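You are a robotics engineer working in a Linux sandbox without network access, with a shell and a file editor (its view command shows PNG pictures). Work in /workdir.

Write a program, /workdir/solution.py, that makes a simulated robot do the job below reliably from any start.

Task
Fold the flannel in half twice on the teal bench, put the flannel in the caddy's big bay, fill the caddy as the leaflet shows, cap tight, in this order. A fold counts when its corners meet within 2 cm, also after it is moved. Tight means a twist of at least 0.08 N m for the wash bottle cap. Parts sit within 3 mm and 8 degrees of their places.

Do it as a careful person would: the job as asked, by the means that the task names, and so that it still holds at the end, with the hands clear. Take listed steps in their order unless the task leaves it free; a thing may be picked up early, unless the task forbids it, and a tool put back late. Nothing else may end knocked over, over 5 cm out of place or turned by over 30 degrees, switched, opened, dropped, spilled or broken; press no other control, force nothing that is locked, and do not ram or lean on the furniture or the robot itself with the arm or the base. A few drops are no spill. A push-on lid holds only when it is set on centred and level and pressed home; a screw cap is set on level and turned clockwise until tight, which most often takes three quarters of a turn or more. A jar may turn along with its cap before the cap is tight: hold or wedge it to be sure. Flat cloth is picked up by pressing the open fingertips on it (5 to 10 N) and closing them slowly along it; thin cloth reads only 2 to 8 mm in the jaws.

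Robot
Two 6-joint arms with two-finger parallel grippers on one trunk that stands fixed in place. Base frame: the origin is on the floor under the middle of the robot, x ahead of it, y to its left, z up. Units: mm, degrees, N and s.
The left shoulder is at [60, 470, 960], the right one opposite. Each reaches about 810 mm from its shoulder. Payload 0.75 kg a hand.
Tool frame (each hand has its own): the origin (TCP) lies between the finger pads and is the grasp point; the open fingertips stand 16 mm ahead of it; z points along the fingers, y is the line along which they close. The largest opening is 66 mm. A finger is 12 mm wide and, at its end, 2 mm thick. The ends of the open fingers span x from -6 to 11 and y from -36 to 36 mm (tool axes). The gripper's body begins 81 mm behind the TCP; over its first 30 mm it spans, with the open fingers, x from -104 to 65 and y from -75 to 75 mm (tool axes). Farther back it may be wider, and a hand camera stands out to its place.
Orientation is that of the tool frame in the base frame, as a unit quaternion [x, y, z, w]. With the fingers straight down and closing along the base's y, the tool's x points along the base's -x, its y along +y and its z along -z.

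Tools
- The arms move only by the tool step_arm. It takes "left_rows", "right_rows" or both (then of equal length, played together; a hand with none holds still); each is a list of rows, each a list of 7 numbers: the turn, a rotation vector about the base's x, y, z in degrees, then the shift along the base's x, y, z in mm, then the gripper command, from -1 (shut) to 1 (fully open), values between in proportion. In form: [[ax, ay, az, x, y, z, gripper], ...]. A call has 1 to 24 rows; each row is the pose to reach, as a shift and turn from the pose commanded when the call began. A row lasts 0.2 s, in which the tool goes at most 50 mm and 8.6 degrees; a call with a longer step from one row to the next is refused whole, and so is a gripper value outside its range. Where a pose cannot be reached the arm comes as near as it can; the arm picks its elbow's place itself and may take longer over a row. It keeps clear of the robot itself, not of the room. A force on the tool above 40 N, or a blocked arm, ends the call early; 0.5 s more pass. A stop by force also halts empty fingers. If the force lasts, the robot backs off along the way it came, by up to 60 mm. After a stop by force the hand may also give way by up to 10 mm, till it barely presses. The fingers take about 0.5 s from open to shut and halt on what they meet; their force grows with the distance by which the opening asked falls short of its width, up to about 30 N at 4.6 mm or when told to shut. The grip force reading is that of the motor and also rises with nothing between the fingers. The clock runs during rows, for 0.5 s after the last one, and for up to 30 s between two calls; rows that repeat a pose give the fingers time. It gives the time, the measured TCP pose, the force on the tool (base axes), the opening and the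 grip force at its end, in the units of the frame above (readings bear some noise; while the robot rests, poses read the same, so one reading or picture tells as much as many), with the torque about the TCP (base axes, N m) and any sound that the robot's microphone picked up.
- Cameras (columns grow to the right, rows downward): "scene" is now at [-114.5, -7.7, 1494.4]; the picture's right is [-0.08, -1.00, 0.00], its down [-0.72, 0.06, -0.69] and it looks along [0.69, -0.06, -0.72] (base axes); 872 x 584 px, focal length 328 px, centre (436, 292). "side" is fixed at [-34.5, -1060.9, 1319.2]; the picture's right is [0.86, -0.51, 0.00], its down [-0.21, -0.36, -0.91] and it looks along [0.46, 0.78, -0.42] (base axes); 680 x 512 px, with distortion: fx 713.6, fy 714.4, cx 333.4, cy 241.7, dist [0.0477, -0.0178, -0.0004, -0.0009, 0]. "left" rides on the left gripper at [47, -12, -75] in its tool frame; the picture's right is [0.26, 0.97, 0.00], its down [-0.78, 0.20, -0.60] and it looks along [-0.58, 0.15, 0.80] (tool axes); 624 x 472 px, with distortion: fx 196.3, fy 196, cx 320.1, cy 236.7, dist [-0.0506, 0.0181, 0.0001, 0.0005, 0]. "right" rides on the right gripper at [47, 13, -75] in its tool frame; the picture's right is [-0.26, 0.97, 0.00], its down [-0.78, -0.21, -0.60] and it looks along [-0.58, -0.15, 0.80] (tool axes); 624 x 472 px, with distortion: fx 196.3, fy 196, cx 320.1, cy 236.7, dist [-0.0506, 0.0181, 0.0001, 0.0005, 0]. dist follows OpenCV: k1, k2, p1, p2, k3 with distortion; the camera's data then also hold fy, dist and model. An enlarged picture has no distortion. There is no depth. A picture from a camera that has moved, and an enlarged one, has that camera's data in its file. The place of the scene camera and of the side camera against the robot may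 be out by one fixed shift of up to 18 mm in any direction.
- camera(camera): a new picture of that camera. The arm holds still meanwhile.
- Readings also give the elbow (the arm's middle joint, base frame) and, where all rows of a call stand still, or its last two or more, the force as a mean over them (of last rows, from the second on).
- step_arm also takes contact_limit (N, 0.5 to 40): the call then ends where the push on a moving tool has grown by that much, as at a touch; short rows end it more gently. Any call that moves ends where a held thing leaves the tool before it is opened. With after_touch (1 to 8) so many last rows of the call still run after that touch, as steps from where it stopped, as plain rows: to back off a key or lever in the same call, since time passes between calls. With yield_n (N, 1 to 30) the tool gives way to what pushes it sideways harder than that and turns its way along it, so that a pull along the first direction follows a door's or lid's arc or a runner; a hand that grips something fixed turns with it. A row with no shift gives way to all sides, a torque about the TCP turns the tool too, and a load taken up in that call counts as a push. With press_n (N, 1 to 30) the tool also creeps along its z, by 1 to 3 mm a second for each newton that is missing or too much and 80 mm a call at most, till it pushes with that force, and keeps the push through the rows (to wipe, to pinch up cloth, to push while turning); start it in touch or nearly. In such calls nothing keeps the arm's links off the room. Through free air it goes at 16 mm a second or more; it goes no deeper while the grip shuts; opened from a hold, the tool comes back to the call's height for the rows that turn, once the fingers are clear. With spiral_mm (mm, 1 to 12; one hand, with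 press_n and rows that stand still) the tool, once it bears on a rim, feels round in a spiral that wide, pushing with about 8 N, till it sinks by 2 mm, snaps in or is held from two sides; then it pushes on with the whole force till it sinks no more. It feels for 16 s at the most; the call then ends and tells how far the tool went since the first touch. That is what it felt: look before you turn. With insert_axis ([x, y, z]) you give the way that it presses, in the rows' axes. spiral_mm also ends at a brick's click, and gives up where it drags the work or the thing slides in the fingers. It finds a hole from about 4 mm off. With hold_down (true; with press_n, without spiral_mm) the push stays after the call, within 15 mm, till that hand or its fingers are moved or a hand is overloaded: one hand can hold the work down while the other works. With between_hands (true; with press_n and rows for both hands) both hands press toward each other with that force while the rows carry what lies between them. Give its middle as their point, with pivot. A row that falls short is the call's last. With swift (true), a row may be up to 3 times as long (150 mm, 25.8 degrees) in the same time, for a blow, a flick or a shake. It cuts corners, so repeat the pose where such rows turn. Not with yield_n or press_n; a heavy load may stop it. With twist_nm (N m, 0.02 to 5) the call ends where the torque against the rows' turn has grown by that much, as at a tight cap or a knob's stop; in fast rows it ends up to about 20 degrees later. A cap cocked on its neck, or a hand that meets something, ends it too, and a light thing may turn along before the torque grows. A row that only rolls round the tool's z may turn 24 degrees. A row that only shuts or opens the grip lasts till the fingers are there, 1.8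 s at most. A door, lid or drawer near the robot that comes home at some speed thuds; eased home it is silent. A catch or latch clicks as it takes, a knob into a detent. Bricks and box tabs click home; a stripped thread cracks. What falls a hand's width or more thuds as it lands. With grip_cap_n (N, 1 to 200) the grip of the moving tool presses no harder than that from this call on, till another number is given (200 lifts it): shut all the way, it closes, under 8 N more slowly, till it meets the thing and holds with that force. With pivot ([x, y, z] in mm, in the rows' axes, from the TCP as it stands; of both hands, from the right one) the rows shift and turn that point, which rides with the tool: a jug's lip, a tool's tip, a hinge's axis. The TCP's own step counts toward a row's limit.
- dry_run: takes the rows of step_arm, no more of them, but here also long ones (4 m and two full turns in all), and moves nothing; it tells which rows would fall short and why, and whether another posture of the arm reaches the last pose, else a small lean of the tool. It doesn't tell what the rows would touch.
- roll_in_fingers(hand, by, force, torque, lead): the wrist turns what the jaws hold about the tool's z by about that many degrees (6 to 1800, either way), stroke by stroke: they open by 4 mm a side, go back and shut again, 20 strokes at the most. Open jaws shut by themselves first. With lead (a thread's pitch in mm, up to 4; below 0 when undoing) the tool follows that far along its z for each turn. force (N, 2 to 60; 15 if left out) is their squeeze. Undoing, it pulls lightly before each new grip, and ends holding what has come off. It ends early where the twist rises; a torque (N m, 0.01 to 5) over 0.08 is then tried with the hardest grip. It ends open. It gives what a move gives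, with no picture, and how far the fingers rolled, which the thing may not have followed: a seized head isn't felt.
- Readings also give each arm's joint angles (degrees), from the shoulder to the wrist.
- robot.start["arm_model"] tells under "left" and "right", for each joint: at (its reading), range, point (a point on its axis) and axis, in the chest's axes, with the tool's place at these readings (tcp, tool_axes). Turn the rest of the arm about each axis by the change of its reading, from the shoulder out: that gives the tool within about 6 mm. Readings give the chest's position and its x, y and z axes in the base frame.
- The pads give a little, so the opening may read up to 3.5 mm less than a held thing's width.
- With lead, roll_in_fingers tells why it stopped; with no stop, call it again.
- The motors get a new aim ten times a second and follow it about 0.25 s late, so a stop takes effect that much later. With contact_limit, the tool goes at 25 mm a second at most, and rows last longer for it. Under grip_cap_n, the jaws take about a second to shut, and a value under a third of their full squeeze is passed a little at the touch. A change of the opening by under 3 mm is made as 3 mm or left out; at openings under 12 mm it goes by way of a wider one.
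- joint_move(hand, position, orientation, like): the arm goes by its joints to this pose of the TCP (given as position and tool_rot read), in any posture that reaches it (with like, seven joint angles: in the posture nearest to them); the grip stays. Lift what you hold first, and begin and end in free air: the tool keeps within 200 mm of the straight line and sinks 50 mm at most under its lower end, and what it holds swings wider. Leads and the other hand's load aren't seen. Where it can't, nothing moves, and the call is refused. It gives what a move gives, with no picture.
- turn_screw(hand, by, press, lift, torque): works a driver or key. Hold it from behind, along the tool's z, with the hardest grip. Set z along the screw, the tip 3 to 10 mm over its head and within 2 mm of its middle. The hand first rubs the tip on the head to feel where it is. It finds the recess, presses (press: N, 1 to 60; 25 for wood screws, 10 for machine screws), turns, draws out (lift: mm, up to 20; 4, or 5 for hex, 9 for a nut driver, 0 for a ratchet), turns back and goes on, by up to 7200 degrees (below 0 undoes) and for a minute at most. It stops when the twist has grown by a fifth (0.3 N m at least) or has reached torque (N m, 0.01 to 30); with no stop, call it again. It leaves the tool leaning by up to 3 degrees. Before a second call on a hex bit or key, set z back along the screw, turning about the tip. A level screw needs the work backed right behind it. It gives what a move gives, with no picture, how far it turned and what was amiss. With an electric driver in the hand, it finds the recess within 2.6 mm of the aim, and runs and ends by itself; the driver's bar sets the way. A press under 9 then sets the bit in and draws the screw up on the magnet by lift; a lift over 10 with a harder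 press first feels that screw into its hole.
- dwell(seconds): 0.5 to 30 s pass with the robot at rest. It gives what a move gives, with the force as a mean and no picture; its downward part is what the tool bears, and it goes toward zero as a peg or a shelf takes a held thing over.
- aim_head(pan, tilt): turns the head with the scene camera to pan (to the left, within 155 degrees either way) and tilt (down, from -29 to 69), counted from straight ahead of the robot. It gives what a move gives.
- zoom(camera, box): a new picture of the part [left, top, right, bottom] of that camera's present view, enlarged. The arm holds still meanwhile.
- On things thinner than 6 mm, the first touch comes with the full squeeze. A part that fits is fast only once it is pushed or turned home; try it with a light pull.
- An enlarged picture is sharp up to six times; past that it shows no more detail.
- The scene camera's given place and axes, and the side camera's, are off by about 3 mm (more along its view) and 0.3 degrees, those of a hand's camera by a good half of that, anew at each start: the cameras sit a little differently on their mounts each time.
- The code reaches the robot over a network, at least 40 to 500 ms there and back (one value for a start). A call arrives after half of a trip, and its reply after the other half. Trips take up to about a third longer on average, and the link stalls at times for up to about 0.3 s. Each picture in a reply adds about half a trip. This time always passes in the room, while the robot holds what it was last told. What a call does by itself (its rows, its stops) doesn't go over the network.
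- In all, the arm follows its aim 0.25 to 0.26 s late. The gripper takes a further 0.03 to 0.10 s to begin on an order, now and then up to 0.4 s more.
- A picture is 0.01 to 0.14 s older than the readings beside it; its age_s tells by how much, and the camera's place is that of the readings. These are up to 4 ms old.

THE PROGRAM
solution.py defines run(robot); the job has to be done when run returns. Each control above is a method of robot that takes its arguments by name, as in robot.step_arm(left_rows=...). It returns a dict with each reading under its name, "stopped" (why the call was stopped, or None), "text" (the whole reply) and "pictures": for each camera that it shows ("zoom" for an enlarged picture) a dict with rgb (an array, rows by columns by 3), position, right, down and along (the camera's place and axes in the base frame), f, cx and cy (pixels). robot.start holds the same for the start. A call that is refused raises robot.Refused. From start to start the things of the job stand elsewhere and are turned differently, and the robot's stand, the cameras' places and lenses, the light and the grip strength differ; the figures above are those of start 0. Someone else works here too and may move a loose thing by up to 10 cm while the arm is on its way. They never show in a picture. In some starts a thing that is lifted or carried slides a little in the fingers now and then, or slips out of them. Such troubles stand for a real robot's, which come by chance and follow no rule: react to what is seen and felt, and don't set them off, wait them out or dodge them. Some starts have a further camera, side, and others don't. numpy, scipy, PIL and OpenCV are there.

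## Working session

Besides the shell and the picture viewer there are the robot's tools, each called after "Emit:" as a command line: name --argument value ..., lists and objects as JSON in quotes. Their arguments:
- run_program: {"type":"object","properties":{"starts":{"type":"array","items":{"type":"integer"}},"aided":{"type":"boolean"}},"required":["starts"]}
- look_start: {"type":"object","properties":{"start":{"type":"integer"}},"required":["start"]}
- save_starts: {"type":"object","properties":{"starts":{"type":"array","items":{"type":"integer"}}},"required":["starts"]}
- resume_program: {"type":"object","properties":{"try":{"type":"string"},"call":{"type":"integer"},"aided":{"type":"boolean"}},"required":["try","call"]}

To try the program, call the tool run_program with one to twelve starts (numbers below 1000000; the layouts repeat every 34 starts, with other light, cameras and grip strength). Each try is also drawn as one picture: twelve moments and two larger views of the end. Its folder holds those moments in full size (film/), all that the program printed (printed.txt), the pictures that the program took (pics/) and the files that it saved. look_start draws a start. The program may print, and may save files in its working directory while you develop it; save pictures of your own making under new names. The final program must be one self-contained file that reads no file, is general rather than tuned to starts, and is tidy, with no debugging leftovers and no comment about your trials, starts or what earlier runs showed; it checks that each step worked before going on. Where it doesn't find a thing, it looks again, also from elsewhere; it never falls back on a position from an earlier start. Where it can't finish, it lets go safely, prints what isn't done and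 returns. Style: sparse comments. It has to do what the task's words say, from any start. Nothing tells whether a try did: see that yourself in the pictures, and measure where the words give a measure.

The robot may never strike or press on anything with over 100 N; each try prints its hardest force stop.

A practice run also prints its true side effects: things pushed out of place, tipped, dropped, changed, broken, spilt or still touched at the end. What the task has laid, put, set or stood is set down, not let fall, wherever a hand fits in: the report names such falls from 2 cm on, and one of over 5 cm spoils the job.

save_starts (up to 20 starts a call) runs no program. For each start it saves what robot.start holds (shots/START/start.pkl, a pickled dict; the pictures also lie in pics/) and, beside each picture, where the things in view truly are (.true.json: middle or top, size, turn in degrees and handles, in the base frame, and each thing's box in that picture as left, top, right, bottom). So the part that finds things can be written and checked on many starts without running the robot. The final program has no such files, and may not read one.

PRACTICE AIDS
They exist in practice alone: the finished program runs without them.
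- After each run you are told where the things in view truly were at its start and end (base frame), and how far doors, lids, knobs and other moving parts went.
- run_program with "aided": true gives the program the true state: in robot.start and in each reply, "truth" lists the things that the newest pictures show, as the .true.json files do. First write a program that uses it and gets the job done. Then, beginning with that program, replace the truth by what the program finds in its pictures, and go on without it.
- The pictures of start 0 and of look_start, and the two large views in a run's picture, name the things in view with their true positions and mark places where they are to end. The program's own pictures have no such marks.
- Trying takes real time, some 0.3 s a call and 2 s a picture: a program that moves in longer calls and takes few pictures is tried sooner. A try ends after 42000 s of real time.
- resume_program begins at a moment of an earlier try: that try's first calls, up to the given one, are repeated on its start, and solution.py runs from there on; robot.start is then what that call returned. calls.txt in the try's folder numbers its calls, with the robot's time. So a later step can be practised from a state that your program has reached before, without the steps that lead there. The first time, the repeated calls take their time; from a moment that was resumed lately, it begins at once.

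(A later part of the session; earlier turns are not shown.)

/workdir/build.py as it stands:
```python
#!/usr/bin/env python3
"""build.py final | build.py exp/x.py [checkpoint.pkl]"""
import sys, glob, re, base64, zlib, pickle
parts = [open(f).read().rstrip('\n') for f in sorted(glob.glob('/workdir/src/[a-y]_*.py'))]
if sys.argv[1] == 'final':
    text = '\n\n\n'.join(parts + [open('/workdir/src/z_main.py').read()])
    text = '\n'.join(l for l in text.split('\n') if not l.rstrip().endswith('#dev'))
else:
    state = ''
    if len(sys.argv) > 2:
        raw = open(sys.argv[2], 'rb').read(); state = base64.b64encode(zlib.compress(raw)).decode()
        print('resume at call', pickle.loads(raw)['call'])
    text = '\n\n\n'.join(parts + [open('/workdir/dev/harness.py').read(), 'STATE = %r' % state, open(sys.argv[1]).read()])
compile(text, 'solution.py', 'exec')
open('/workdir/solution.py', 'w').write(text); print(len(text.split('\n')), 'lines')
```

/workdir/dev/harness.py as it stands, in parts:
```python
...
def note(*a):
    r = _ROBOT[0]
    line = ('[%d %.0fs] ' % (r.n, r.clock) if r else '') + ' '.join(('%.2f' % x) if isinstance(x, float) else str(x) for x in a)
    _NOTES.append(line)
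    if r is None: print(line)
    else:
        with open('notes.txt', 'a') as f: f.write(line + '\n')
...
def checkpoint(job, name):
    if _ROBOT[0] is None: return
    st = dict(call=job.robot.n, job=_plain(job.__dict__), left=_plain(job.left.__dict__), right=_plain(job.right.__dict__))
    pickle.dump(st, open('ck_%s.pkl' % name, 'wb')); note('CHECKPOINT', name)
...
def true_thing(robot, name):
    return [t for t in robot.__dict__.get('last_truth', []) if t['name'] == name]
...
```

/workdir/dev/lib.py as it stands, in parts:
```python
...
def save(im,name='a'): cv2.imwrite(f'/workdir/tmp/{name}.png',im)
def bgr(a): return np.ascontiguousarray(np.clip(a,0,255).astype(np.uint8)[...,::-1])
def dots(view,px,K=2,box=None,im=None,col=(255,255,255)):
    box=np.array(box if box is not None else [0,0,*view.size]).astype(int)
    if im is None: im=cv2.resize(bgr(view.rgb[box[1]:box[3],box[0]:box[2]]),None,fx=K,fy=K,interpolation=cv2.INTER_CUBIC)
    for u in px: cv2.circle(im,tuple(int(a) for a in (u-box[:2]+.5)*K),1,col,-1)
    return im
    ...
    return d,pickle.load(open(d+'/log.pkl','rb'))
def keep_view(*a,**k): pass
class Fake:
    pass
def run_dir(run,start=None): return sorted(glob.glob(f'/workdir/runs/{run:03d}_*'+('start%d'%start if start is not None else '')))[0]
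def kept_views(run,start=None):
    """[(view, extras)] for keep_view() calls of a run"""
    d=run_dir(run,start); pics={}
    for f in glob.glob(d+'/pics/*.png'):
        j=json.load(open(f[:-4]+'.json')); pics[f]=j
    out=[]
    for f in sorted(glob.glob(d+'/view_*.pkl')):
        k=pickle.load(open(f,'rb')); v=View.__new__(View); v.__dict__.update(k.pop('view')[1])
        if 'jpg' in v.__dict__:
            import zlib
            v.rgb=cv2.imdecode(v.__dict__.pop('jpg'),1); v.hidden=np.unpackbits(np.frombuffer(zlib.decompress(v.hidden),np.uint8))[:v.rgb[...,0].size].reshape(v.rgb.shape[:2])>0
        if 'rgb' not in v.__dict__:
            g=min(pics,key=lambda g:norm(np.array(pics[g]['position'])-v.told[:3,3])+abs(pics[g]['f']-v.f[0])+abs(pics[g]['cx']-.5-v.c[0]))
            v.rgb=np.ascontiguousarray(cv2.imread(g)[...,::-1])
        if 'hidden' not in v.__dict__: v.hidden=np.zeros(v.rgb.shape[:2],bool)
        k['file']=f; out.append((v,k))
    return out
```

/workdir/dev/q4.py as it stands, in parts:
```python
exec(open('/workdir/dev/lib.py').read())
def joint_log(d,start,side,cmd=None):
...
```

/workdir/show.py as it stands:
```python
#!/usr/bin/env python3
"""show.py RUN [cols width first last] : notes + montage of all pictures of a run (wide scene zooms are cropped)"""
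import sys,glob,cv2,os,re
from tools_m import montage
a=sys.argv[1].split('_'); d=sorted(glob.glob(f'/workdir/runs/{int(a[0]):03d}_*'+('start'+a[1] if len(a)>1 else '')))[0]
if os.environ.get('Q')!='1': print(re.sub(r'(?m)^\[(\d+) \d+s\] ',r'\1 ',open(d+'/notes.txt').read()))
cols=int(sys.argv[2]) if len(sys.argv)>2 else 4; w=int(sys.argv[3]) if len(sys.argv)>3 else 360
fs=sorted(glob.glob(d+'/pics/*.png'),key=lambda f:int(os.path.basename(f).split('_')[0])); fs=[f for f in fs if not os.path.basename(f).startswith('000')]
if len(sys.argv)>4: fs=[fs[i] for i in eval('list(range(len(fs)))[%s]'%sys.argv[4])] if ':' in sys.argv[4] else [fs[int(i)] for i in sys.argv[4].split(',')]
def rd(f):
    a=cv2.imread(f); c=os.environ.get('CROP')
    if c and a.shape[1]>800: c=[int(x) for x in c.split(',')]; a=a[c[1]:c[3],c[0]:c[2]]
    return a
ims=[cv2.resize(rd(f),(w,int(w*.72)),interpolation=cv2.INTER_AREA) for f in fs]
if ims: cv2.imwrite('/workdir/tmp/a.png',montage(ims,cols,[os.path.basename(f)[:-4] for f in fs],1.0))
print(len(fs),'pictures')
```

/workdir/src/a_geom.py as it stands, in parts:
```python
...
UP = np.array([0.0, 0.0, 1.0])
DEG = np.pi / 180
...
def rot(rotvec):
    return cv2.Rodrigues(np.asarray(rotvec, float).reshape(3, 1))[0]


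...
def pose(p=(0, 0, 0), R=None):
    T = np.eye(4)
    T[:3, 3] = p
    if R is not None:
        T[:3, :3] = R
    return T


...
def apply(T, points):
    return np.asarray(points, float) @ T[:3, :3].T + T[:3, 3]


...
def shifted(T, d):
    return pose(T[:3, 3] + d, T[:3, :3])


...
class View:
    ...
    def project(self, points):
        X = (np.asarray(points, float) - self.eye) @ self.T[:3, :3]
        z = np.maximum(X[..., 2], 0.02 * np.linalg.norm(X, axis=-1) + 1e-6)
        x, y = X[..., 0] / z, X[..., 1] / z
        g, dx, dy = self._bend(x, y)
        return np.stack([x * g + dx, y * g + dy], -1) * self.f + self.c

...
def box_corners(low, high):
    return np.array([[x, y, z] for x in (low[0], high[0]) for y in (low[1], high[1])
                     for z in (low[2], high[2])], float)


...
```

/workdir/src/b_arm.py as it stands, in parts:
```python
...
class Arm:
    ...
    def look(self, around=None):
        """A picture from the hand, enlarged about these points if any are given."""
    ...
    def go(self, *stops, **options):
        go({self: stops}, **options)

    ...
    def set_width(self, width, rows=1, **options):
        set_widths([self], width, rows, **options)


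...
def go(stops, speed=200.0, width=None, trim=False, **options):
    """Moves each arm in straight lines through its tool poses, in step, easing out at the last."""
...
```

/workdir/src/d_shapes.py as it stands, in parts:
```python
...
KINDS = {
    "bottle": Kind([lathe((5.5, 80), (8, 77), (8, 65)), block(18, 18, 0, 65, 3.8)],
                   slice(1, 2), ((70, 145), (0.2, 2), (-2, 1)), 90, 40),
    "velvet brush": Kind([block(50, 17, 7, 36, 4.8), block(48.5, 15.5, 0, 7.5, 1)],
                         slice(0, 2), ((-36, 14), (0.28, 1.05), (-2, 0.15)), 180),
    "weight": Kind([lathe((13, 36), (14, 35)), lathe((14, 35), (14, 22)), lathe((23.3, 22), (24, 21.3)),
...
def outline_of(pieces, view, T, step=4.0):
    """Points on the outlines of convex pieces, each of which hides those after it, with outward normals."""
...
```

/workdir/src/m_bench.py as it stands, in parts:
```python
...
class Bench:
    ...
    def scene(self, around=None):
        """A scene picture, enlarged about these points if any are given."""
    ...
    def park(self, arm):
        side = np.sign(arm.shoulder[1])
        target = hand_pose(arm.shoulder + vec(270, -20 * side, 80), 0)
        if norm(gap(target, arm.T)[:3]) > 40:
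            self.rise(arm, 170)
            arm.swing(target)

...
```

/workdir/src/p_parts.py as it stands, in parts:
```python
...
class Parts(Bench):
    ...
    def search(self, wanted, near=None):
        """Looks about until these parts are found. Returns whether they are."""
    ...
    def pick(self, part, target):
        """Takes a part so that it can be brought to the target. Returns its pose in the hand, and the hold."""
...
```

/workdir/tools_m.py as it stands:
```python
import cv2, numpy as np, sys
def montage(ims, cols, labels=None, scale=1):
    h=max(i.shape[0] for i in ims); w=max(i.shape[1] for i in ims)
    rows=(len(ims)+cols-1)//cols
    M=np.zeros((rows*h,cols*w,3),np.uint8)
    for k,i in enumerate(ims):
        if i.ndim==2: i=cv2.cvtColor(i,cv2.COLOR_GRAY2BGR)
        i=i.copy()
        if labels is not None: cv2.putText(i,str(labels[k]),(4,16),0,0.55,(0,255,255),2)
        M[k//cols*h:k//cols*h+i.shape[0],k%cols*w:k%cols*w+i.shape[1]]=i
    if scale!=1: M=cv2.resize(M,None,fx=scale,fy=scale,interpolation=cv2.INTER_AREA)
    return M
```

Emit:
run_program --starts '[1,7,24,33,2,3,4,6]' --aided true

```text
start 1: the program ran to its end; ended at 347 s after 200 calls; force stops 0; side effects: none; picture: runs/036_start1/film.png
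truly, at the start (base frame, mm): flannel middle [464.0, 303.0, 741.0], its own corners [[309.0, 461.0, 741.0], [306.0, 159.0, 741.0], [610.0, 150.0, 741.0], [613.0, 453.0, 743.0]], 100% lying open; teal bench top [570.0, 130.0, 740.0], turned -90.0 degrees; caddy's big bay top [501.0, -20.0, 748.0], turned -90.0 degrees; velvet record brush middle [295.0, -239.0, 758.0], turned -92.0 degrees; record wash bottle middle [713.0, -272.0, 780.0], turned -80.0 degrees; record weight middle [364.0, -228.0, 758.0], turned 132.0 degrees; spindle adapter middle [444.0, -363.0, 749.0], turned 64.0 degrees; spindle adapter middle [470.0, -269.0, 749.0], turned 37.0 degrees; stylus brush middle [531.0, -256.0, 760.0], turned 161.0 degrees; wash bottle cap middle [359.0, -161.0, 749.0], turned -168.0 degrees; brush stand middle [545.0, -185.0, 749.0], turned 180.0 degrees; record care caddy middle [435.0, -20.0, 761.0], turned -90.0 degrees
truly, at the end (base frame, mm): flannel middle [464.0, 303.0, 741.0], its own corners [[309.0, 461.0, 741.0], [306.0, 159.0, 741.0], [610.0, 150.0, 741.0], [613.0, 453.0, 743.0]], 100% lying open; teal bench top [570.0, 130.0, 740.0], turned -90.0 degrees; caddy's big bay top [502.0, -20.0, 748.0], turned -90.0 degrees; velvet record brush middle [305.0, 16.0, 772.0], turned -90.0 degrees; record wash bottle middle [308.0, -84.0, 794.0], turned 0.0 degrees; record weight middle [368.0, 40.0, 772.0], turned 147.0 degrees; spindle adapter middle [367.0, -23.0, 781.0], turned 109.0 degrees; spindle adapter middle [367.0, -23.0, 763.0], turned 67.0 degrees; stylus brush middle [373.0, -83.0, 774.0], turned 176.0 degrees; wash bottle cap middle [308.0, -84.0, 829.0], turned 176.0 degrees

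start 7: the program ran to its end; ended at 103 s after 72 calls; force stops 0; side effects: none; picture: runs/036_start7/film.png
truly, at the start (base frame, mm): flannel middle [402.0, 266.0, 741.0], its own corners [[246.0, 423.0, 741.0], [245.0, 121.0, 741.0], [549.0, 115.0, 741.0], [549.0, 417.0, 743.0]], 100% lying open; teal bench top [520.0, 80.0, 740.0], turned -90.0 degrees; caddy's big bay top [451.0, -70.0, 748.0], turned -90.0 degrees; velvet record brush middle [242.0, -269.0, 758.0], turned -115.0 degrees; record wash bottle middle [383.0, -223.0, 780.0], turned -107.0 degrees; record weight middle [517.0, -308.0, 758.0], turned -141.0 degrees; spindle adapter middle [575.0, -392.0, 749.0], turned -51.0 degrees; spindle adapter middle [320.0, -273.0, 749.0], turned -163.0 degrees; stylus brush middle [401.0, -404.0, 760.0], turned 43.0 degrees; wash bottle cap middle [670.0, -215.0, 749.0], turned -3.0 degrees; brush stand middle [495.0, -235.0, 749.0], turned 180.0 degrees; record care caddy middle [385.0, -70.0, 761.0], turned -90.0 degrees
truly, at the end (base frame, mm): flannel middle [402.0, 266.0, 741.0], its own corners [[246.0, 423.0, 741.0], [245.0, 121.0, 741.0], [549.0, 115.0, 741.0], [549.0, 417.0, 743.0]], 100% lying open; teal bench top [520.0, 80.0, 740.0], turned -90.0 degrees; caddy's big bay top [451.0, -70.0, 748.0], turned -90.0 degrees; velvet record brush middle [242.0, -269.0, 758.0], turned -115.0 degrees; record wash bottle middle [383.0, -223.0, 780.0], turned -107.0 degrees; record weight middle [317.0, -9.0, 772.0], turned -96.0 degrees; spindle adapter middle [573.0, -392.0, 749.0], turned -55.0 degrees; spindle adapter middle [316.0, -74.0, 763.0], turned -91.0 degrees; stylus brush middle [401.0, -404.0, 760.0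], turned 43.0 degrees; wash bottle cap middle [670.0, -215.0, 749.0], turned -3.0 degrees; brush stand middle [495.0, -235.0, 749.0], turned 180.0 degrees; record care caddy middle [385.0, -70.0, 761.0], turned -90.0 degrees

start 24: the program ran to its end; ended at 330 s after 207 calls; force stops 0; side effects: none; picture: runs/036_start24/film.png
truly, at the start (base frame, mm): flannel middle [406.0, 283.0, 741.0], its own corners [[210.0, 385.0, 741.0], [301.0, 98.0, 741.0], [592.0, 184.0, 741.0], [501.0, 472.0, 743.0]], 100% lying open; teal bench top [520.0, 80.0, 740.0], turned -90.0 degrees; caddy's big bay top [451.0, -70.0, 748.0], turned -90.0 degrees; velvet record brush middle [486.0, -302.0, 758.0], turned -178.0 degrees; record wash bottle middle [569.0, -226.0, 780.0], turned 74.0 degrees; record weight middle [655.0, -370.0, 758.0], turned -44.0 degrees; spindle adapter middle [381.0, -317.0, 749.0], turned 168.0 degrees; spindle adapter middle [318.0, -422.0, 749.0], turned -52.0 degrees; stylus brush middle [253.0, -250.0, 760.0], turned -116.0 degrees; wash bottle cap middle [305.0, -262.0, 749.0], turned 152.0 degrees; record care caddy middle [385.0, -70.0, 761.0], turned -90.0 degrees; leaflet middle [716.0, 76.0, 873.0], turned -98.0 degrees; brush stand middle [495.0, -235.0, 749.0], turned 180.0 degrees
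truly, at the end (base frame, mm): flannel middle [406.0, 283.0, 741.0], its own corners [[210.0, 385.0, 741.0], [301.0, 98.0, 741.0], [592.0, 184.0, 741.0], [501.0, 472.0, 743.0]], 100% lying open; teal bench top [520.0, 80.0, 740.0], turned -90.0 degrees; caddy's big bay top [452.0, -70.0, 748.0], turned -90.0 degrees; velvet record brush middle [256.0, -34.0, 772.0], turned -90.0 degrees; record wash bottle middle [258.0, -134.0, 794.0], turned 179.0 degrees; record weight middle [318.0, -10.0, 772.0], turned 1.0 degrees; spindle adapter middle [317.0, -74.0, 781.0], turned -163.0 degrees; spindle adapter middle [317.0, -73.0, 763.0], turned -12.0 degrees; stylus brush middle [323.0, -134.0, 774.0], turned -116.0 degrees; wash bottle cap middle [258.0, -134.0, 829.0], turned 166.0 degrees; brush stand middle [495.0, -235.0, 749.0], turned 180.0 degrees

start 33: the program ran to its end; ended at 192 s after 149 calls; force stops 0; side effects: care brush is still touched; picture: runs/036_start33/film.png
truly, at the start (base frame, mm): flannel middle [458.0, 272.0, 741.0], its own corners [[298.0, 426.0, 741.0], [304.0, 124.0, 741.0], [608.0, 124.0, 741.0], [602.0, 426.0, 743.0]], 100% lying open; teal bench top [570.0, 130.0, 740.0], turned -90.0 degrees; caddy's big bay top [501.0, -20.0, 748.0], turned -90.0 degrees; velvet record brush middle [648.0, -177.0, 758.0], turned -85.0 degrees; record wash bottle middle [312.0, -208.0, 780.0], turned -135.0 degrees; record weight middle [326.0, -303.0, 758.0], turned 83.0 degrees; spindle adapter middle [425.0, -211.0, 749.0], turned 179.0 degrees; spindle adapter middle [617.0, -344.0, 749.0], turned 86.0 degrees; stylus brush middle [510.0, -267.0, 760.0], turned -5.0 degrees; wash bottle cap middle [409.0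, -330.0, 749.0], turned -178.0 degrees; record care caddy middle [435.0, -20.0, 761.0], turned -90.0 degrees; brush stand middle [545.0, -185.0, 749.0], turned 180.0 degrees
truly, at the end (base frame, mm): flannel middle [458.0, 272.0, 741.0], its own corners [[298.0, 426.0, 741.0], [304.0, 124.0, 741.0], [608.0, 124.0, 741.0], [602.0, 426.0, 743.0]], 100% lying open; teal bench top [570.0, 130.0, 740.0], turned -90.0 degrees; caddy's big bay top [503.0, -17.0, 748.0], turned -91.0 degrees; velvet record brush middle [308.0, 23.0, 788.0], turned -91.0 degrees; record wash bottle middle [312.0, -208.0, 780.0], turned -135.0 degrees; record weight middle [370.0, 46.0, 772.0], turned 112.0 degrees; spindle adapter middle [369.0, -17.0, 781.0], turned -152.0 degrees; spindle adapter middle [369.0, -18.0, 763.0], turned 131.0 degrees; stylus brush middle [374.0, -78.0, 774.0], turned 10.0 degrees; wash bottle cap middle [409.0, -330.0, 749.0], turned -178.0 degrees; record care caddy middle [437.0, -15.0, 761.0], turned -91.0 degrees; brush stand middle [545.0, -185.0, 749.0], turned 180.0 degrees

start 2: the program ran to its end; ended at 361 s after 225 calls; force stops 0; side effects: none; picture: runs/036_start2/film.png
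truly, at the start (base frame, mm): flannel middle [479.0, 171.0, 741.0], its own corners [[301.0, 303.0, 741.0], [347.0, 6.0, 741.0], [647.0, 44.0, 741.0], [602.0, 343.0, 743.0]], 100% lying open; teal bench top [570.0, 30.0, 740.0], turned -90.0 degrees; caddy's big bay top [501.0, -120.0, 748.0], turned -90.0 degrees; velvet record brush middle [469.0, -365.0, 758.0], turned 143.0 degrees; record wash bottle middle [564.0, -380.0, 780.0], turned 85.0 degrees; record weight middle [645.0, -340.0, 758.0], turned 82.0 degrees; spindle adapter middle [305.0, -300.0, 749.0], turned -61.0 degrees; spindle adapter middle [351.0, -424.0, 749.0], turned -62.0 degrees; stylus brush middle [466.0, -280.0, 760.0], turned -121.0 degrees; wash bottle cap middle [417.0, -254.0, 749.0], turned 8.0 degrees; record care caddy middle [435.0, -120.0, 761.0], turned -90.0 degrees; brush stand middle [545.0, -285.0, 749.0], turned 180.0 degrees
truly, at the end (base frame, mm): flannel middle [479.0, 171.0, 741.0], its own corners [[301.0, 303.0, 741.0], [347.0, 6.0, 741.0], [647.0, 44.0, 741.0], [602.0, 343.0, 743.0]], 100% lying open; teal bench top [570.0, 30.0, 740.0], turned -90.0 degrees; caddy's big bay top [502.0, -120.0, 748.0], turned -90.0 degrees; velvet record brush middle [306.0, -84.0, 772.0], turned -90.0 degrees; record wash bottle middle [308.0, -184.0, 794.0], turned 179.0 degrees; record weight middle [368.0, -60.0, 772.0], turned 127.0 degrees; spindle adapter middle [367.0, -123.0, 781.0], turned -46.0 degrees; spindle adapter middle [367.0, -124.0, 763.0], turned -31.0 degrees; stylus brush middle [374.0, -184.0, 774.0], turned -106.0 degrees; wash bottle cap middle [308.0, -184.0, 829.0], turned -24.0 degrees; brush stand middle [545.0, -285.0, 749.0], turned 180.0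 degrees

start 3: the program ran to its end; ended at 353 s after 214 calls; force stops 0; side effects: none; picture: runs/036_start3/film.png
truly, at the start (base frame, mm): flannel middle [491.0, 261.0, 741.0], its own corners [[360.0, 440.0, 741.0], [314.0, 141.0, 741.0], [613.0, 89.0, 741.0], [659.0, 388.0, 743.0]], 100% lying open; teal bench top [620.0, 80.0, 740.0], turned -90.0 degrees; caddy's big bay top [551.0, -70.0, 748.0], turned -90.0 degrees; velvet record brush middle [344.0, -290.0, 758.0], turned 174.0 degrees; record wash bottle middle [439.0, -342.0, 780.0], turned -13.0 degrees; record weight middle [504.0, -406.0, 758.0], turned -84.0 degrees; spindle adapter middle [714.0, -255.0, 749.0], turned 42.0 degrees; spindle adapter middle [501.0, -245.0, 749.0], turned -79.0 degrees; stylus brush middle [508.0, -315.0, 760.0], turned -99.0 degrees; wash bottle cap middle [394.0, -219.0, 749.0], turned 13.0 degrees; brush stand middle [595.0, -235.0, 749.0], turned 180.0 degrees; record care caddy middle [485.0, -70.0, 761.0], turned -90.0 degrees
truly, at the end (base frame, mm): flannel middle [491.0, 261.0, 741.0], its own corners [[360.0, 440.0, 741.0], [314.0, 141.0, 741.0], [613.0, 89.0, 741.0], [659.0, 388.0, 743.0]], 100% lying open; teal bench top [620.0, 80.0, 740.0], turned -90.0 degrees; caddy's big bay top [552.0, -70.0, 748.0], turned -90.0 degrees; velvet record brush middle [356.0, -34.0, 772.0], turned -90.0 degrees; record wash bottle middle [358.0, -134.0, 794.0], turned 91.0 degrees; record weight middle [416.0, -10.0, 772.0], turned -40.0 degrees; spindle adapter middle [417.0, -74.0, 781.0], turned 72.0 degrees; spindle adapter middle [418.0, -74.0, 763.0], turned -78.0 degrees; stylus brush middle [423.0, -134.0, 774.0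], turned -68.0 degrees; wash bottle cap middle [358.0, -134.0, 829.0], turned -1.0 degrees; brush stand middle [595.0, -235.0, 749.0], turned 180.0 degrees

start 4: the program ran to its end; ended at 354 s after 212 calls; force stops 0; side effects: none; picture: runs/036_start4/film.png
truly, at the start (base frame, mm): flannel middle [519.0, 258.0, 741.0], its own corners [[383.0, 433.0, 741.0], [345.0, 134.0, 741.0], [646.0, 89.0, 741.0], [684.0, 389.0, 743.0]], 100% lying open; teal bench top [620.0, 80.0, 740.0], turned -90.0 degrees; caddy's big bay top [551.0, -70.0, 748.0], turned -90.0 degrees; velvet record brush middle [380.0, -375.0, 758.0], turned -107.0 degrees; record wash bottle middle [440.0, -266.0, 780.0], turned 75.0 degrees; record weight middle [704.0, -278.0, 758.0], turned 93.0 degrees; spindle adapter middle [324.0, -231.0, 749.0], turned -134.0 degrees; spindle adapter middle [578.0, -318.0, 749.0], turned -81.0 degrees; stylus brush middle [517.0, -269.0, 760.0], turned 115.0 degrees; wash bottle cap middle [482.0, -336.0, 749.0], turned 50.0 degrees; record care caddy middle [485.0, -70.0, 761.0], turned -90.0 degrees; brush stand middle [595.0, -235.0, 749.0], turned 180.0 degrees
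truly, at the end (base frame, mm): flannel middle [519.0, 258.0, 741.0], its own corners [[383.0, 433.0, 741.0], [345.0, 134.0, 741.0], [646.0, 89.0, 741.0], [684.0, 389.0, 743.0]], 100% lying open; teal bench top [620.0, 80.0, 740.0], turned -90.0 degrees; caddy's big bay top [551.0, -70.0, 748.0], turned -90.0 degrees; velvet record brush middle [355.0, -34.0, 772.0], turned -90.0 degrees; record wash bottle middle [357.0, -135.0, 794.0], turned 180.0 degrees; record weight middle [417.0, -10.0, 772.0], turned 137.0 degrees; spindle adapter middle [417.0, -74.0, 763.0], turned -133.0 degrees; spindle adapter middle [417.0, -74.0, 781.0], turned -52.0 degrees; stylus brush middle [423.0, -134.0, 774.0], turned 129.0 degrees; wash bottle cap middle [357.0, -135.0, 829.0], turned 79.0 degrees; brush stand middle [595.0, -235.0, 749.0], turned 180.0 degrees

start 6: the program ran to its end; ended at 61 s after 35 calls; force stops 0; side effects: none; picture: runs/036_start6/film.png
truly, at the start (base frame, mm): flannel middle [492.0, 287.0, 741.0], its own corners [[321.0, 427.0, 741.0], [351.0, 127.0, 741.0], [654.0, 151.0, 741.0], [623.0, 452.0, 743.0]], 100% lying open; teal bench top [620.0, 80.0, 740.0], turned -90.0 degrees; caddy's big bay top [551.0, -70.0, 748.0], turned -90.0 degrees; velvet record brush middle [372.0, -266.0, 758.0], turned 72.0 degrees; record wash bottle middle [409.0, -362.0, 780.0], turned -19.0 degrees; record weight middle [497.0, -355.0, 758.0], turned 144.0 degrees; spindle adapter middle [519.0, -226.0, 749.0], turned -63.0 degrees; spindle adapter middle [686.0, -356.0, 749.0], turned -48.0 degrees; stylus brush middle [657.0, -205.0, 760.0], turned -172.0 degrees; wash bottle cap middle [499.0, -288.0, 749.0], turned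 -121.0 degrees; record care caddy middle [485.0, -70.0, 761.0], turned -90.0 degrees; brush stand middle [595.0, -235.0, 749.0], turned 180.0 degrees
truly, at the end (base frame, mm): flannel middle [492.0, 287.0, 741.0], its own corners [[321.0, 427.0, 741.0], [351.0, 127.0, 741.0], [654.0, 151.0, 741.0], [623.0, 452.0, 743.0]], 100% lying open; teal bench top [620.0, 80.0, 740.0], turned -90.0 degrees; caddy's big bay top [551.0, -70.0, 748.0], turned -90.0 degrees; velvet record brush middle [372.0, -266.0, 758.0], turned 72.0 degrees; record wash bottle middle [409.0, -362.0, 780.0], turned -19.0 degrees; record weight middle [497.0, -358.0, 758.0], turned 154.0 degrees; spindle adapter middle [519.0, -226.0, 749.0], turned -63.0 degrees; spindle adapter middle [686.0, -356.0, 749.0], turned -48.0 degrees; stylus brush middle [657.0, -205.0, 760.0], turned -172.0 degrees; wash bottle cap middle [499.0, -288.0, 749.0], turned -121.0 degrees; brush stand middle [595.0, -235.0, 749.0], turned 180.0 degrees
```

```bash
cd /workdir && python3 dev/sum.py 36
```

```text
036_start1 
 20 weight t8 [31 in 0.85 0.83 -0 -0 -4 0 -2 0] e(0.5 0.5 9/18) d0.8 S-2.70 
 39 adapter t0 e(-0.4 0.1 22/30) d-1.2 S-1.16 
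 56 adapter t0 [66 in 0.93 0.92 -3 -0 -3 0 -1 0] e(0.1 -0.4 3/12) d-1.1 S-0.55 
 73 stylus t0 e(-0.4 0.2 7/15) d-0.8 S0.87 
 90 velvet t0 e(0.6 0.8 7/9) e(-0.1 -0.6 2/9) d2.1 [112 cl 0.44 0.92 0 1 -2 -0 0 0] S-1.81 
 112 bottle t30 e(1.9 2.1 14/15) e(-0.7 -0.9 6/15) d-0.1 S0.72 
 138 cap t0 e(0.9 -0.3 0/7) d0.2 S1.09 tw(230 None T0.08) h1.15 tw(230 None T0.02) h-1.59 tw(230 None T0.14) h-3.04 tw(230 45.28 T0.00) h-4.94 tw(40 9.56 T-0.02) h-5.23 <200 END wall 442.22 cpu 25.56>
036_start2 
 20 weight t8 e(0.6 -0.1 11/18) d0.5 S-2.72 
 42 adapter t0 e(-0.1 0.0 23/30) d-1.2 S-1.21 
 62 adapter t0 e(-0.2 -0.6 4/12) d-0.7 S-1.08 
 80 stylus t0 e(0.4 0.1 7/15) d-0.7 S0.78 
 100 velvet t0 [111 in 0.79 0.73 0 0 -4 -0 1 1] e(-0.4 -0.7 0/9) d-0.4 [118 cl 0.35 0.89 0 -0 -2 -0 -0 0] SNone 
 118 velvet t0 [120 cl 0.43 0.84 1 0 -0 0 0 0] [122 cl 0.40 0.92 0 -0 -2 -0 0 0] e(0.5 -0.2 1/9) d-0.8 [140 cl 0.40 0.81 1 -0 -0 -0 -0 0] S0.25 
 140 bottle t0 e(0.5 0.1 8/15) d-0.9 S0.17 
 159 cap t0 e(0.8 0.6 1/7) d0.5 S0.83 tw(230 None T0.14) h0.69 tw(230 None T0.13) h-1.63 tw(230 None T0.09) h-3.41 tw(230 47.16 T-0.11) h-5.09 tw(40 3.37 T-0.05) h-5.13 <225 END wall 456.09 cpu 25.91>
036_start24 
 20 weight t8 e(0.2 -0.1 10/18) d-0.8 S-2.68 
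 42 adapter t0 e(-0.0 0.3 21/30) d-0.7 [58 cl 0.39 0.82 1 0 -1 0 -0 0] S-1.16 
 58 adapter t0 e(-0.5 0.3 4/12) d-0.7 S-0.71 
 78 stylus t0 e(-0.3 -0.3 6/15) d-0.5 S0.99 
 97 velvet t0 e(0.4 -1.1 2/9) d-0.2 S0.16 
 114 bottle t0 e(1.0 -0.4 7/15) d-0.5 S0.19 
 133 cap t0 e(-0.1 0.2 1/7) d0.9 S1.38 tw(230 None T0.12) h1.26 tw(230 None T0.09) h-1.38 tw(230 None T0.07) h-3.05 tw(230 47.27 T-0.07) h-4.76 tw(40 23.04 T-0.10) h-5.34 tw(40 4.47 T-0.06) h-5.23 <207 END wall 435.40 cpu 24.72>
036_start3 
 20 weight t8 e(0.2 1.0 11/18) d-0.8 S-2.68 
 42 adapter t0 e(-0.0 0.8 22/30) d-0.6 S-0.92 
 59 adapter t36 [69 in 0.40 0.86 -0 -0 -1 0 1 0] e(-0.1 0.1 4/12) d-0.2 [75 cl 0.20 0.89 -0 -1 1 -0 0 -0] SNone 
 75 adapter t0 [85 in 0.71 0.92 -3 -0 -3 0 -1 0] e(0.6 -0.1 4/12) d-0.8 S-0.53 
 91 stylus t0 e(-0.3 0.8 7/15) d-0.6 S1.05 
 109 velvet t0 [119 in 0.72 0.85 0 -0 -4 0 2 0] e(-0.5 0.5 2/9) d-0.7 [126 cl 0.43 0.81 1 -0 1 -0 -0 0] S0.43 
 126 bottle t0 e(-0.3 0.8 7/15) d-1.4 S0.65 
 142 cap t0 e(-0.3 0.2 0/7) d0.5 S1.41 tw(230 None T0.10) h1.19 tw(230 None T0.07) h-1.50 tw(230 None T0.07) h-3.06 tw(230 58.58 T-0.14) h-4.71 tw(40 2.94 T-0.11) h-5.37 <214 END wall 462.12 cpu 25.89>
036_start33 
 20 weight t8 e(0.6 0.3 8/18) d-1.0 S-2.25 
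 39 adapter t0 e(0.1 -0.3 21/30) d-1.0 S-0.75 
 57 adapter t0 e(0.2 0.8 4/12) d-0.9 S-0.75 
 80 stylus t0 e(-0.4 -0.4 7/15) d-0.7 S1.19 
 97 velvet t24 [110 in 0.40 0.70 -1 0 -1 0 1 1] e(-1.0 0.8 5/9) [116 in 0.30 0.55 -1 -0 -1 0 -2 -1] [116 in 0.48 0.71 -1 -1 2 1 -8 -0] e(0.0 1.4 8/9) [120 in 0.39 0.66 -1 0 1 0 -2 1] e(1.5 0.6 8/9) e(0.7 1.2 8/9) e(1.2 0.5 6/9) e(1.6 0.8 9/9) [137 in 0.41 0.69 -1 -0 0 0 -1 -0] e(1.6 0.6 8/9) e(-0.0 0.1 8/9) <147 TROUBLE the velvet brush does not go into its place> <149 END wall 237.43 cpu 20.61>
036_start4 
 20 weight t30 e(-0.7 -0.5 9/18) d-0.2 S-0.54 
 39 adapter t0 e(1.6 1.3 26/30) e(0.1 0.2 20/30) d-1.3 S-0.78 
 60 adapter t0 [71 in 0.76 0.88 -2 -0 -3 0 -1 -0] e(-0.3 0.3 4/12) d-0.7 S-0.20 
 79 stylus t0 e(-0.5 0.7 8/15) d-0.4 S1.28 
 98 velvet t0 e(0.9 2.0 5/9) [119 in 0.63 0.68 -1 -0 1 -0 -3 0] e(1.1 0.5 4/9) d2.9 S0.47 
 125 bottle t0 e(0.1 1.3 8/15) d-0.1 S-0.02 
 146 cap t0 e(-0.1 -1.0 0/7) d0.2 S1.64 tw(230 None T0.10) h1.76 tw(230 None T0.03) h-1.05 tw(230 None T0.08) h-3.02 tw(230 46.71 T-0.08) h-4.69 tw(40 2.45 T-0.04) h-5.20 <212 END wall 439.03 cpu 25.03>
036_start6 
 20 weight t8 <29 STOP stopped in row 4 (right hand): the held thing left the tool; the commanded pose is no> <29 STOPPED weight stopped in row 4 (right hand): the held thing left the tool; the commanded > <29 TROUBLE stopped in row 4 (right hand): the held thing left the tool; the commanded pose is> <35 END wall 60.66 cpu 6.56>
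036_start7 
 20 weight t0 [30 in 0.86 0.71 -0 -0 -3 0 -1 0] e(0.2 0.8 9/18) d0.4 S-2.45 
 37 adapter t0 [39 cl 0.00 0.00 0 0 0 0 -0 0] 
 41 adapter t0 e(-0.4 0.3 22/30) d-0.7 S-1.12 
 60 adapter t0 <70 STOP stopped in row 4 (right hand): the held thing left the tool; the commanded pose is no> <70 STOPPED adapter stopped in row 4 (right hand): the held thing left the tool; the commanded> <70 TROUBLE stopped in row 4 (right hand): the held thing left the tool; the commanded pose is> <72 END wall 122.92 cpu 14.70>
```

```bash
cd /workdir && cat > dev/fits.py <<'EOF'
"""fits.py cols W RUN_start:call,call ... : overlays of kept fits (green) and their guesses (red)"""
exec(open('/workdir/dev/lib.py').read())
cols=int(sys.argv[1]); W=int(sys.argv[2]); V=[]
for spec in sys.argv[3:]:
    a,calls=spec.split(':'); a=a.split('_'); calls=[int(c) for c in calls.split(',')]
    V+=[(v,x) for v,x in kept_views(int(a[0]),int(a[1]),calls) if 'T' in x]
ims=[];labs=[]
for v,x in V:
    kind=KINDS[x['name']]; px=outline_of(kind.pieces,v,x['T'],4)[1]; allp=v.project(apply(x['T'],kind.points))
    c=(allp.min(0)+allp.max(0))/2; h=max(np.ptp(allp,axis=0))*float(os.environ.get('Z',.7))+6; box=np.clip(np.r_[c-h,c+h],0,np.r_[v.size,v.size]).astype(int)
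    K=W/max(box[2:]-box[:2]); rgb=v.rgb.copy(); rgb[v.hidden]=rgb[v.hidden]*.8+(20,0,20); v.rgb=(255*(rgb/255.)**.75).astype(np.uint8)
    im=dots(v,outline_of(kind.pieces,v,x['guess'],9)[1],K,box,col=(0,0,255)); im=dots(v,px[::2],K,box,im,col=(0,255,0)); out=np.zeros((W+1,W+1,3),np.uint8); out[:im.shape[0],:im.shape[1]]=im; ims.append(out); labs.append(os.path.basename(x['file'])[5:8]+x['what'])
save(montage(ims,cols,labs,1.0))
EOF
python3 - <<'EOF'
s=open('/workdir/dev/lib.py').read()
s=s.replace("def kept_views(run,start=None):","def kept_views(run,start=None,calls=None):").replace("        k=pickle.load(open(f,'rb'));","        if calls is not None and int(f[-7:-4]) not in calls: continue\n        k=pickle.load(open(f,'rb'));")
s=s.replace("def keep_view(*a,**k): pass","def keep_view(*a,**k): pass\ndef checkpoint(*a): pass")
open('/workdir/dev/lib.py','w').write(s)
EOF
python3 dev/fits.py 4 380 36_33:99,101,110,116,120 36_1:60,66 36_3:75; grep -A22 "^\[97 .*pick" runs/036_start33/notes.txt | cut -c1-110
```

```text
[97 134s] pick velvet brush 68.67 tilt 24.97 facing 91.52 (22, 34, False, 20, 0)
[99 138s]   closely velvet brush 0.88 0.71 240 [ 1.73 -3.55 -1.75 -0.18  0.01 -0.08]
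[101 140s]   closely velvet brush 0.79 0.70 241 [-0.18  0.27 -0.13 -0.14 -0.03  0.09]
[102 142s]    settle [ 2.42 -1.16 -0.07] [ 0.25 -0.17  0.02]
[103 143s]    settle [ 1.39 -1.56  1.04] [ 0.24 -0.14 -0.05]
[104 144s]    settle [-0.44 -0.6   1.36] [ 0.11 -0.14 -0.12]
[106 146s]   gripped 35.00 18.30 [-0.06  0.18 -1.5 ]
[110 154s]   in hand velvet brush 0.40 0.70 176 [-1.02  0.   -0.73  0.43  0.96  0.76]
[110 154s]   caddy 0.93 80 [-0.59  0.39  0.09 -0.01  0.08  0.1 ]
[111 156s]    settle [-1.29  0.46  0.25] [0.15 0.2  0.31]
[112 156s]    settle [-1.9   1.04  0.42] [0.26 0.29 0.76]
[113 157s]    settle [-0.3   0.72  0.72] [0.37 0.26 0.52]
[114 158s]   entered [-0.97  0.84  5.42] 9.00 [-2.  -4.7  8.7]
[116 159s]   in hand velvet brush 0.30 0.55 140 [-0.87 -0.44 -0.58  0.22 -1.98 -0.64]
[116 159s]   in hand velvet brush 0.48 0.71 157 [-1.36 -0.87  1.6   1.26 -7.58 -0.23]
[116 159s]   caddy 0.86 83 [ 0.77  1.26  0.5   0.04 -0.03 -0.17]
[117 161s]    settle [0.88 0.24 0.34] [-0.1  -0.16  0.16]
[118 162s]   entered [0.02 1.41 7.55] 9.00 [-3.3 -7.7 11.4]
[120 164s]   in hand velvet brush 0.39 0.66 159 [-0.9   0.    0.71  0.48 -1.74  1.2 ]
[120 164s]   caddy 0.94 89 [ 0.38  1.5   0.39  0.03 -0.06 -0.32]
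[121 165s]    settle [-0.7   0.28  1.35] [-0.23 -0.11  0.3 ]
[122 166s]   entered [1.5  0.56 7.89] 9.00 [-3.3 -8.5 10.9]
[124 167s]   in hand velvet brush 0.58 0.67 161 [-0.68  0.24 -0.43  0.16 -1.35  0.09]
```

View /workdir/tmp/a.png

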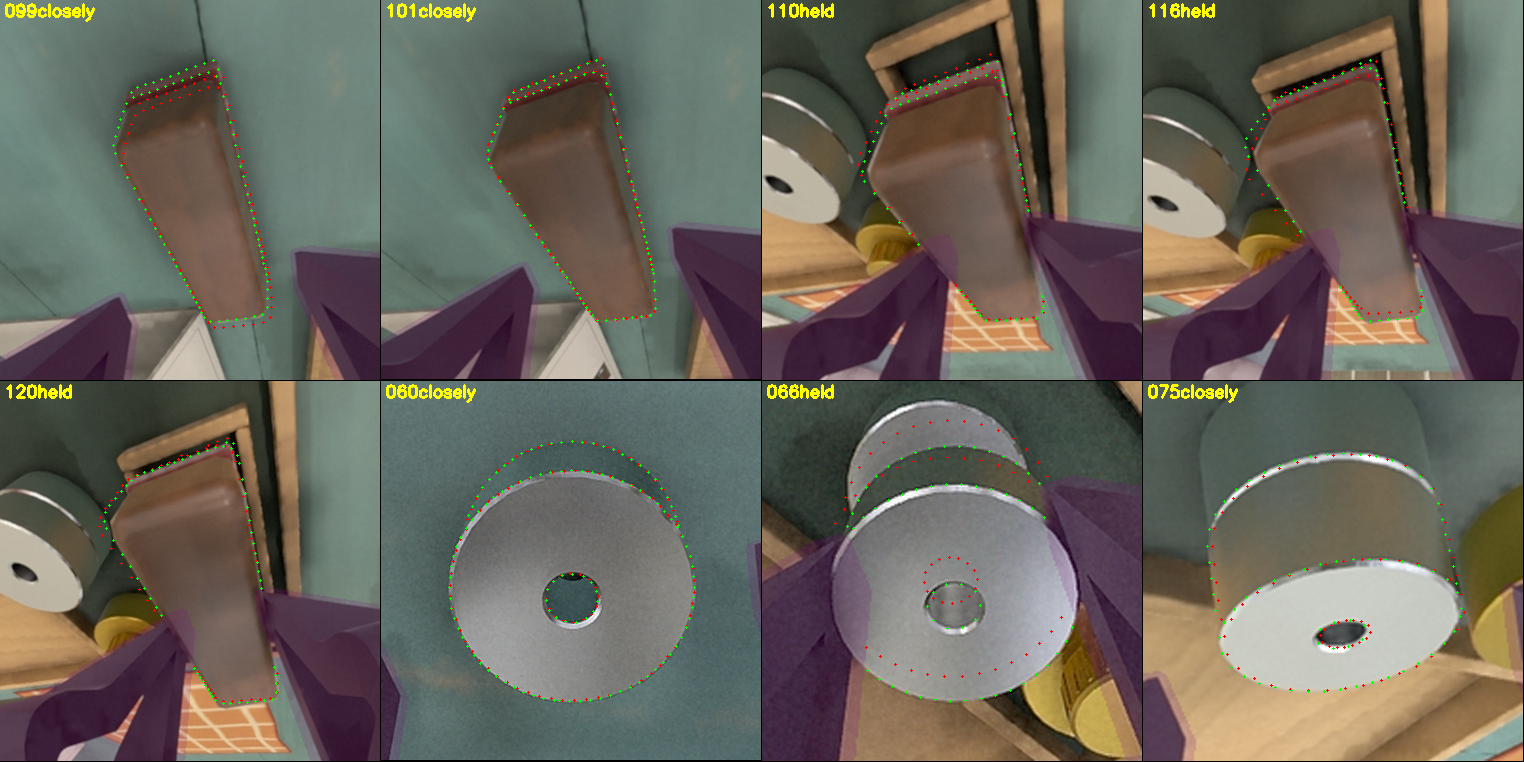

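```bash
cd /workdir && cat > exp/q6.py <<'EOF'
def experiment(job):
    arm = job.right; job.search(job.parts)
    for name, true, tilt in (('stylus brush', 'stylus brush', 15), ('bottle', 'record wash bottle', 40), ('cap', 'wash bottle cap', 0)):
        part = next(p for p in job.parts if p.name == name)
        held, hold = job.pick(part, part.T)
        arm.go(shifted(arm.aim, UP * 22) @ pose(R=rot((0, tilt * DEG, 0))), speed=50)
        arm.set_width(60); arm.go(shifted(arm.aim, UP * 90)); job.robot.dwell(seconds=3)
        keep_view(arm.look(), name=name); note(true_thing(job.robot, true)); part.T = None
    checkpoint(job, 'toppled')
    job.park(arm); keep_view(job.scene(job.caddy[:3, 3] + box_corners((-220, -520, 0), (330, -40, 40))))
EOF
./build.py exp/q6.py runs/036_start3/ck_cal.pkl
```

```text
resume at call 17
1517 lines
```

Emit:
resume_program --try "036_start3" --call 19 --aided true

```text
start 3: the program ran to its end; ended at 95 s after 35 calls; force stops 0; side effects: none; picture: runs/037_start3/film.png
truly, at the start (base frame, mm): flannel middle [491.0, 261.0, 741.0], its own corners [[360.0, 440.0, 741.0], [314.0, 141.0, 741.0], [613.0, 89.0, 741.0], [659.0, 388.0, 743.0]], 100% lying open; teal bench top [620.0, 80.0, 740.0], turned -90.0 degrees; caddy's big bay top [551.0, -70.0, 748.0], turned -90.0 degrees; velvet record brush middle [344.0, -290.0, 758.0], turned 174.0 degrees; record wash bottle middle [439.0, -342.0, 780.0], turned -13.0 degrees; record weight middle [504.0, -406.0, 758.0], turned -84.0 degrees; spindle adapter middle [714.0, -255.0, 749.0], turned 42.0 degrees; spindle adapter middle [501.0, -245.0, 749.0], turned -79.0 degrees; stylus brush middle [508.0, -315.0, 760.0], turned -99.0 degrees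; wash bottle cap middle [394.0, -219.0, 749.0], turned 13.0 degrees; brush stand middle [595.0, -235.0, 749.0], turned 180.0 degrees; record care caddy middle [485.0, -70.0, 761.0], turned -90.0 degrees
truly, at the end (base frame, mm): flannel middle [491.0, 261.0, 741.0], its own corners [[360.0, 440.0, 741.0], [314.0, 141.0, 741.0], [613.0, 89.0, 741.0], [659.0, 388.0, 743.0]], 100% lying open; teal bench top [620.0, 80.0, 740.0], turned -90.0 degrees; caddy's big bay top [551.0, -70.0, 748.0], turned -90.0 degrees; velvet record brush middle [344.0, -290.0, 758.0], turned 174.0 degrees; record wash bottle middle [439.0, -342.0, 780.0], turned -13.0 degrees; record weight middle [504.0, -406.0, 758.0], turned -84.0 degrees; spindle adapter middle [714.0, -255.0, 749.0], turned 42.0 degrees; spindle adapter middle [501.0, -245.0, 749.0], turned -79.0 degrees; stylus brush middle [508.0, -315.0, 760.0], turned -99.0 degrees; wash bottle cap middle [394.0, -219.0, 749.0], turned 13.0 degrees
tion.py", line 1296, in pick
    raise Trouble(f"the {part.name} could not be picked up")
<run_path>.Trouble: the stylus brush could not be picked up
```

Emit:
resume_program --try "036_start3" --call 17 --aided true

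```text
start 3: the program ran to its end; ended at 94 s after 43 calls; force stops 0; side effects: none; picture: runs/038_start3/film.png
truly, at the start (base frame, mm): flannel middle [491.0, 261.0, 741.0], its own corners [[360.0, 440.0, 741.0], [314.0, 141.0, 741.0], [613.0, 89.0, 741.0], [659.0, 388.0, 743.0]], 100% lying open; teal bench top [620.0, 80.0, 740.0], turned -90.0 degrees; caddy's big bay top [551.0, -70.0, 748.0], turned -90.0 degrees; velvet record brush middle [344.0, -290.0, 758.0], turned 174.0 degrees; record wash bottle middle [439.0, -342.0, 780.0], turned -13.0 degrees; record weight middle [504.0, -406.0, 758.0], turned -84.0 degrees; spindle adapter middle [714.0, -255.0, 749.0], turned 42.0 degrees; spindle adapter middle [501.0, -245.0, 749.0], turned -79.0 degrees; stylus brush middle [508.0, -315.0, 760.0], turned -99.0 degrees; wash bottle cap middle [394.0, -219.0, 749.0], turned 13.0 degrees; brush stand middle [595.0, -235.0, 749.0], turned 180.0 degrees; record care caddy middle [485.0, -70.0, 761.0], turned -90.0 degrees
truly, at the end (base frame, mm): flannel middle [491.0, 261.0, 741.0], its own corners [[360.0, 440.0, 741.0], [314.0, 141.0, 741.0], [613.0, 89.0, 741.0], [659.0, 388.0, 743.0]], 100% lying open; teal bench top [620.0, 80.0, 740.0], turned -90.0 degrees; caddy's big bay top [551.0, -70.0, 748.0], turned -90.0 degrees; velvet record brush middle [344.0, -290.0, 758.0], turned 174.0 degrees; record wash bottle middle [459.0, -343.0, 758.0], turned 170.0 degrees; record weight middle [504.0, -406.0, 758.0], turned -84.0 degrees; spindle adapter middle [714.0, -255.0, 749.0], turned 42.0 degrees; spindle adapter middle [501.0, -245.0, 749.0], turned -79.0 degrees; stylus brush middle [521.0, -312.0, 753.0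], turned -75.0 degrees; wash bottle cap middle [383.0, -212.0, 753.0], turned 45.0 degrees
```

```bash
cd /workdir && ./show.py 38 2 700 -5::3 | grep -E "name|CHECK|Error|Trouble"; python3 - <<'EOF'
exec(open('/workdir/dev/lib.py').read())
V=[v for v,x in kept_views(38) if 'T' not in x]
save(montage([cv2.resize(bgr(v.rgb),(700,500)) for v in V[-2:]],2,['','']*2,1.0))
EOF
```

```text
32 [{'name': 'stylus brush', 'centre': [521.0, -312.0, 753.0], 'size': [25.0, 25.0, 40.0], 'yaw': -75.0, 'tilt': 91, 'foot_top_z': [736.0, 769.0]}]
45 [{'name': 'record wash bottle', 'centre': [459.0, -343.0, 758.0], 'size': [36.0, 36.0, 80.0], 'yaw': 170.0, 'tilt': 90, 'foot_top_z': [740.0, 776.0]}]
57 [{'name': 'wash bottle cap', 'centre': [383.0, -212.0, 753.0], 'size': [27.0, 27.0, 18.0], 'yaw': 45.0, 'tilt': 90, 'foot_top_z': [734.0, 772.0]}]
57 CHECKPOINT toppled
```

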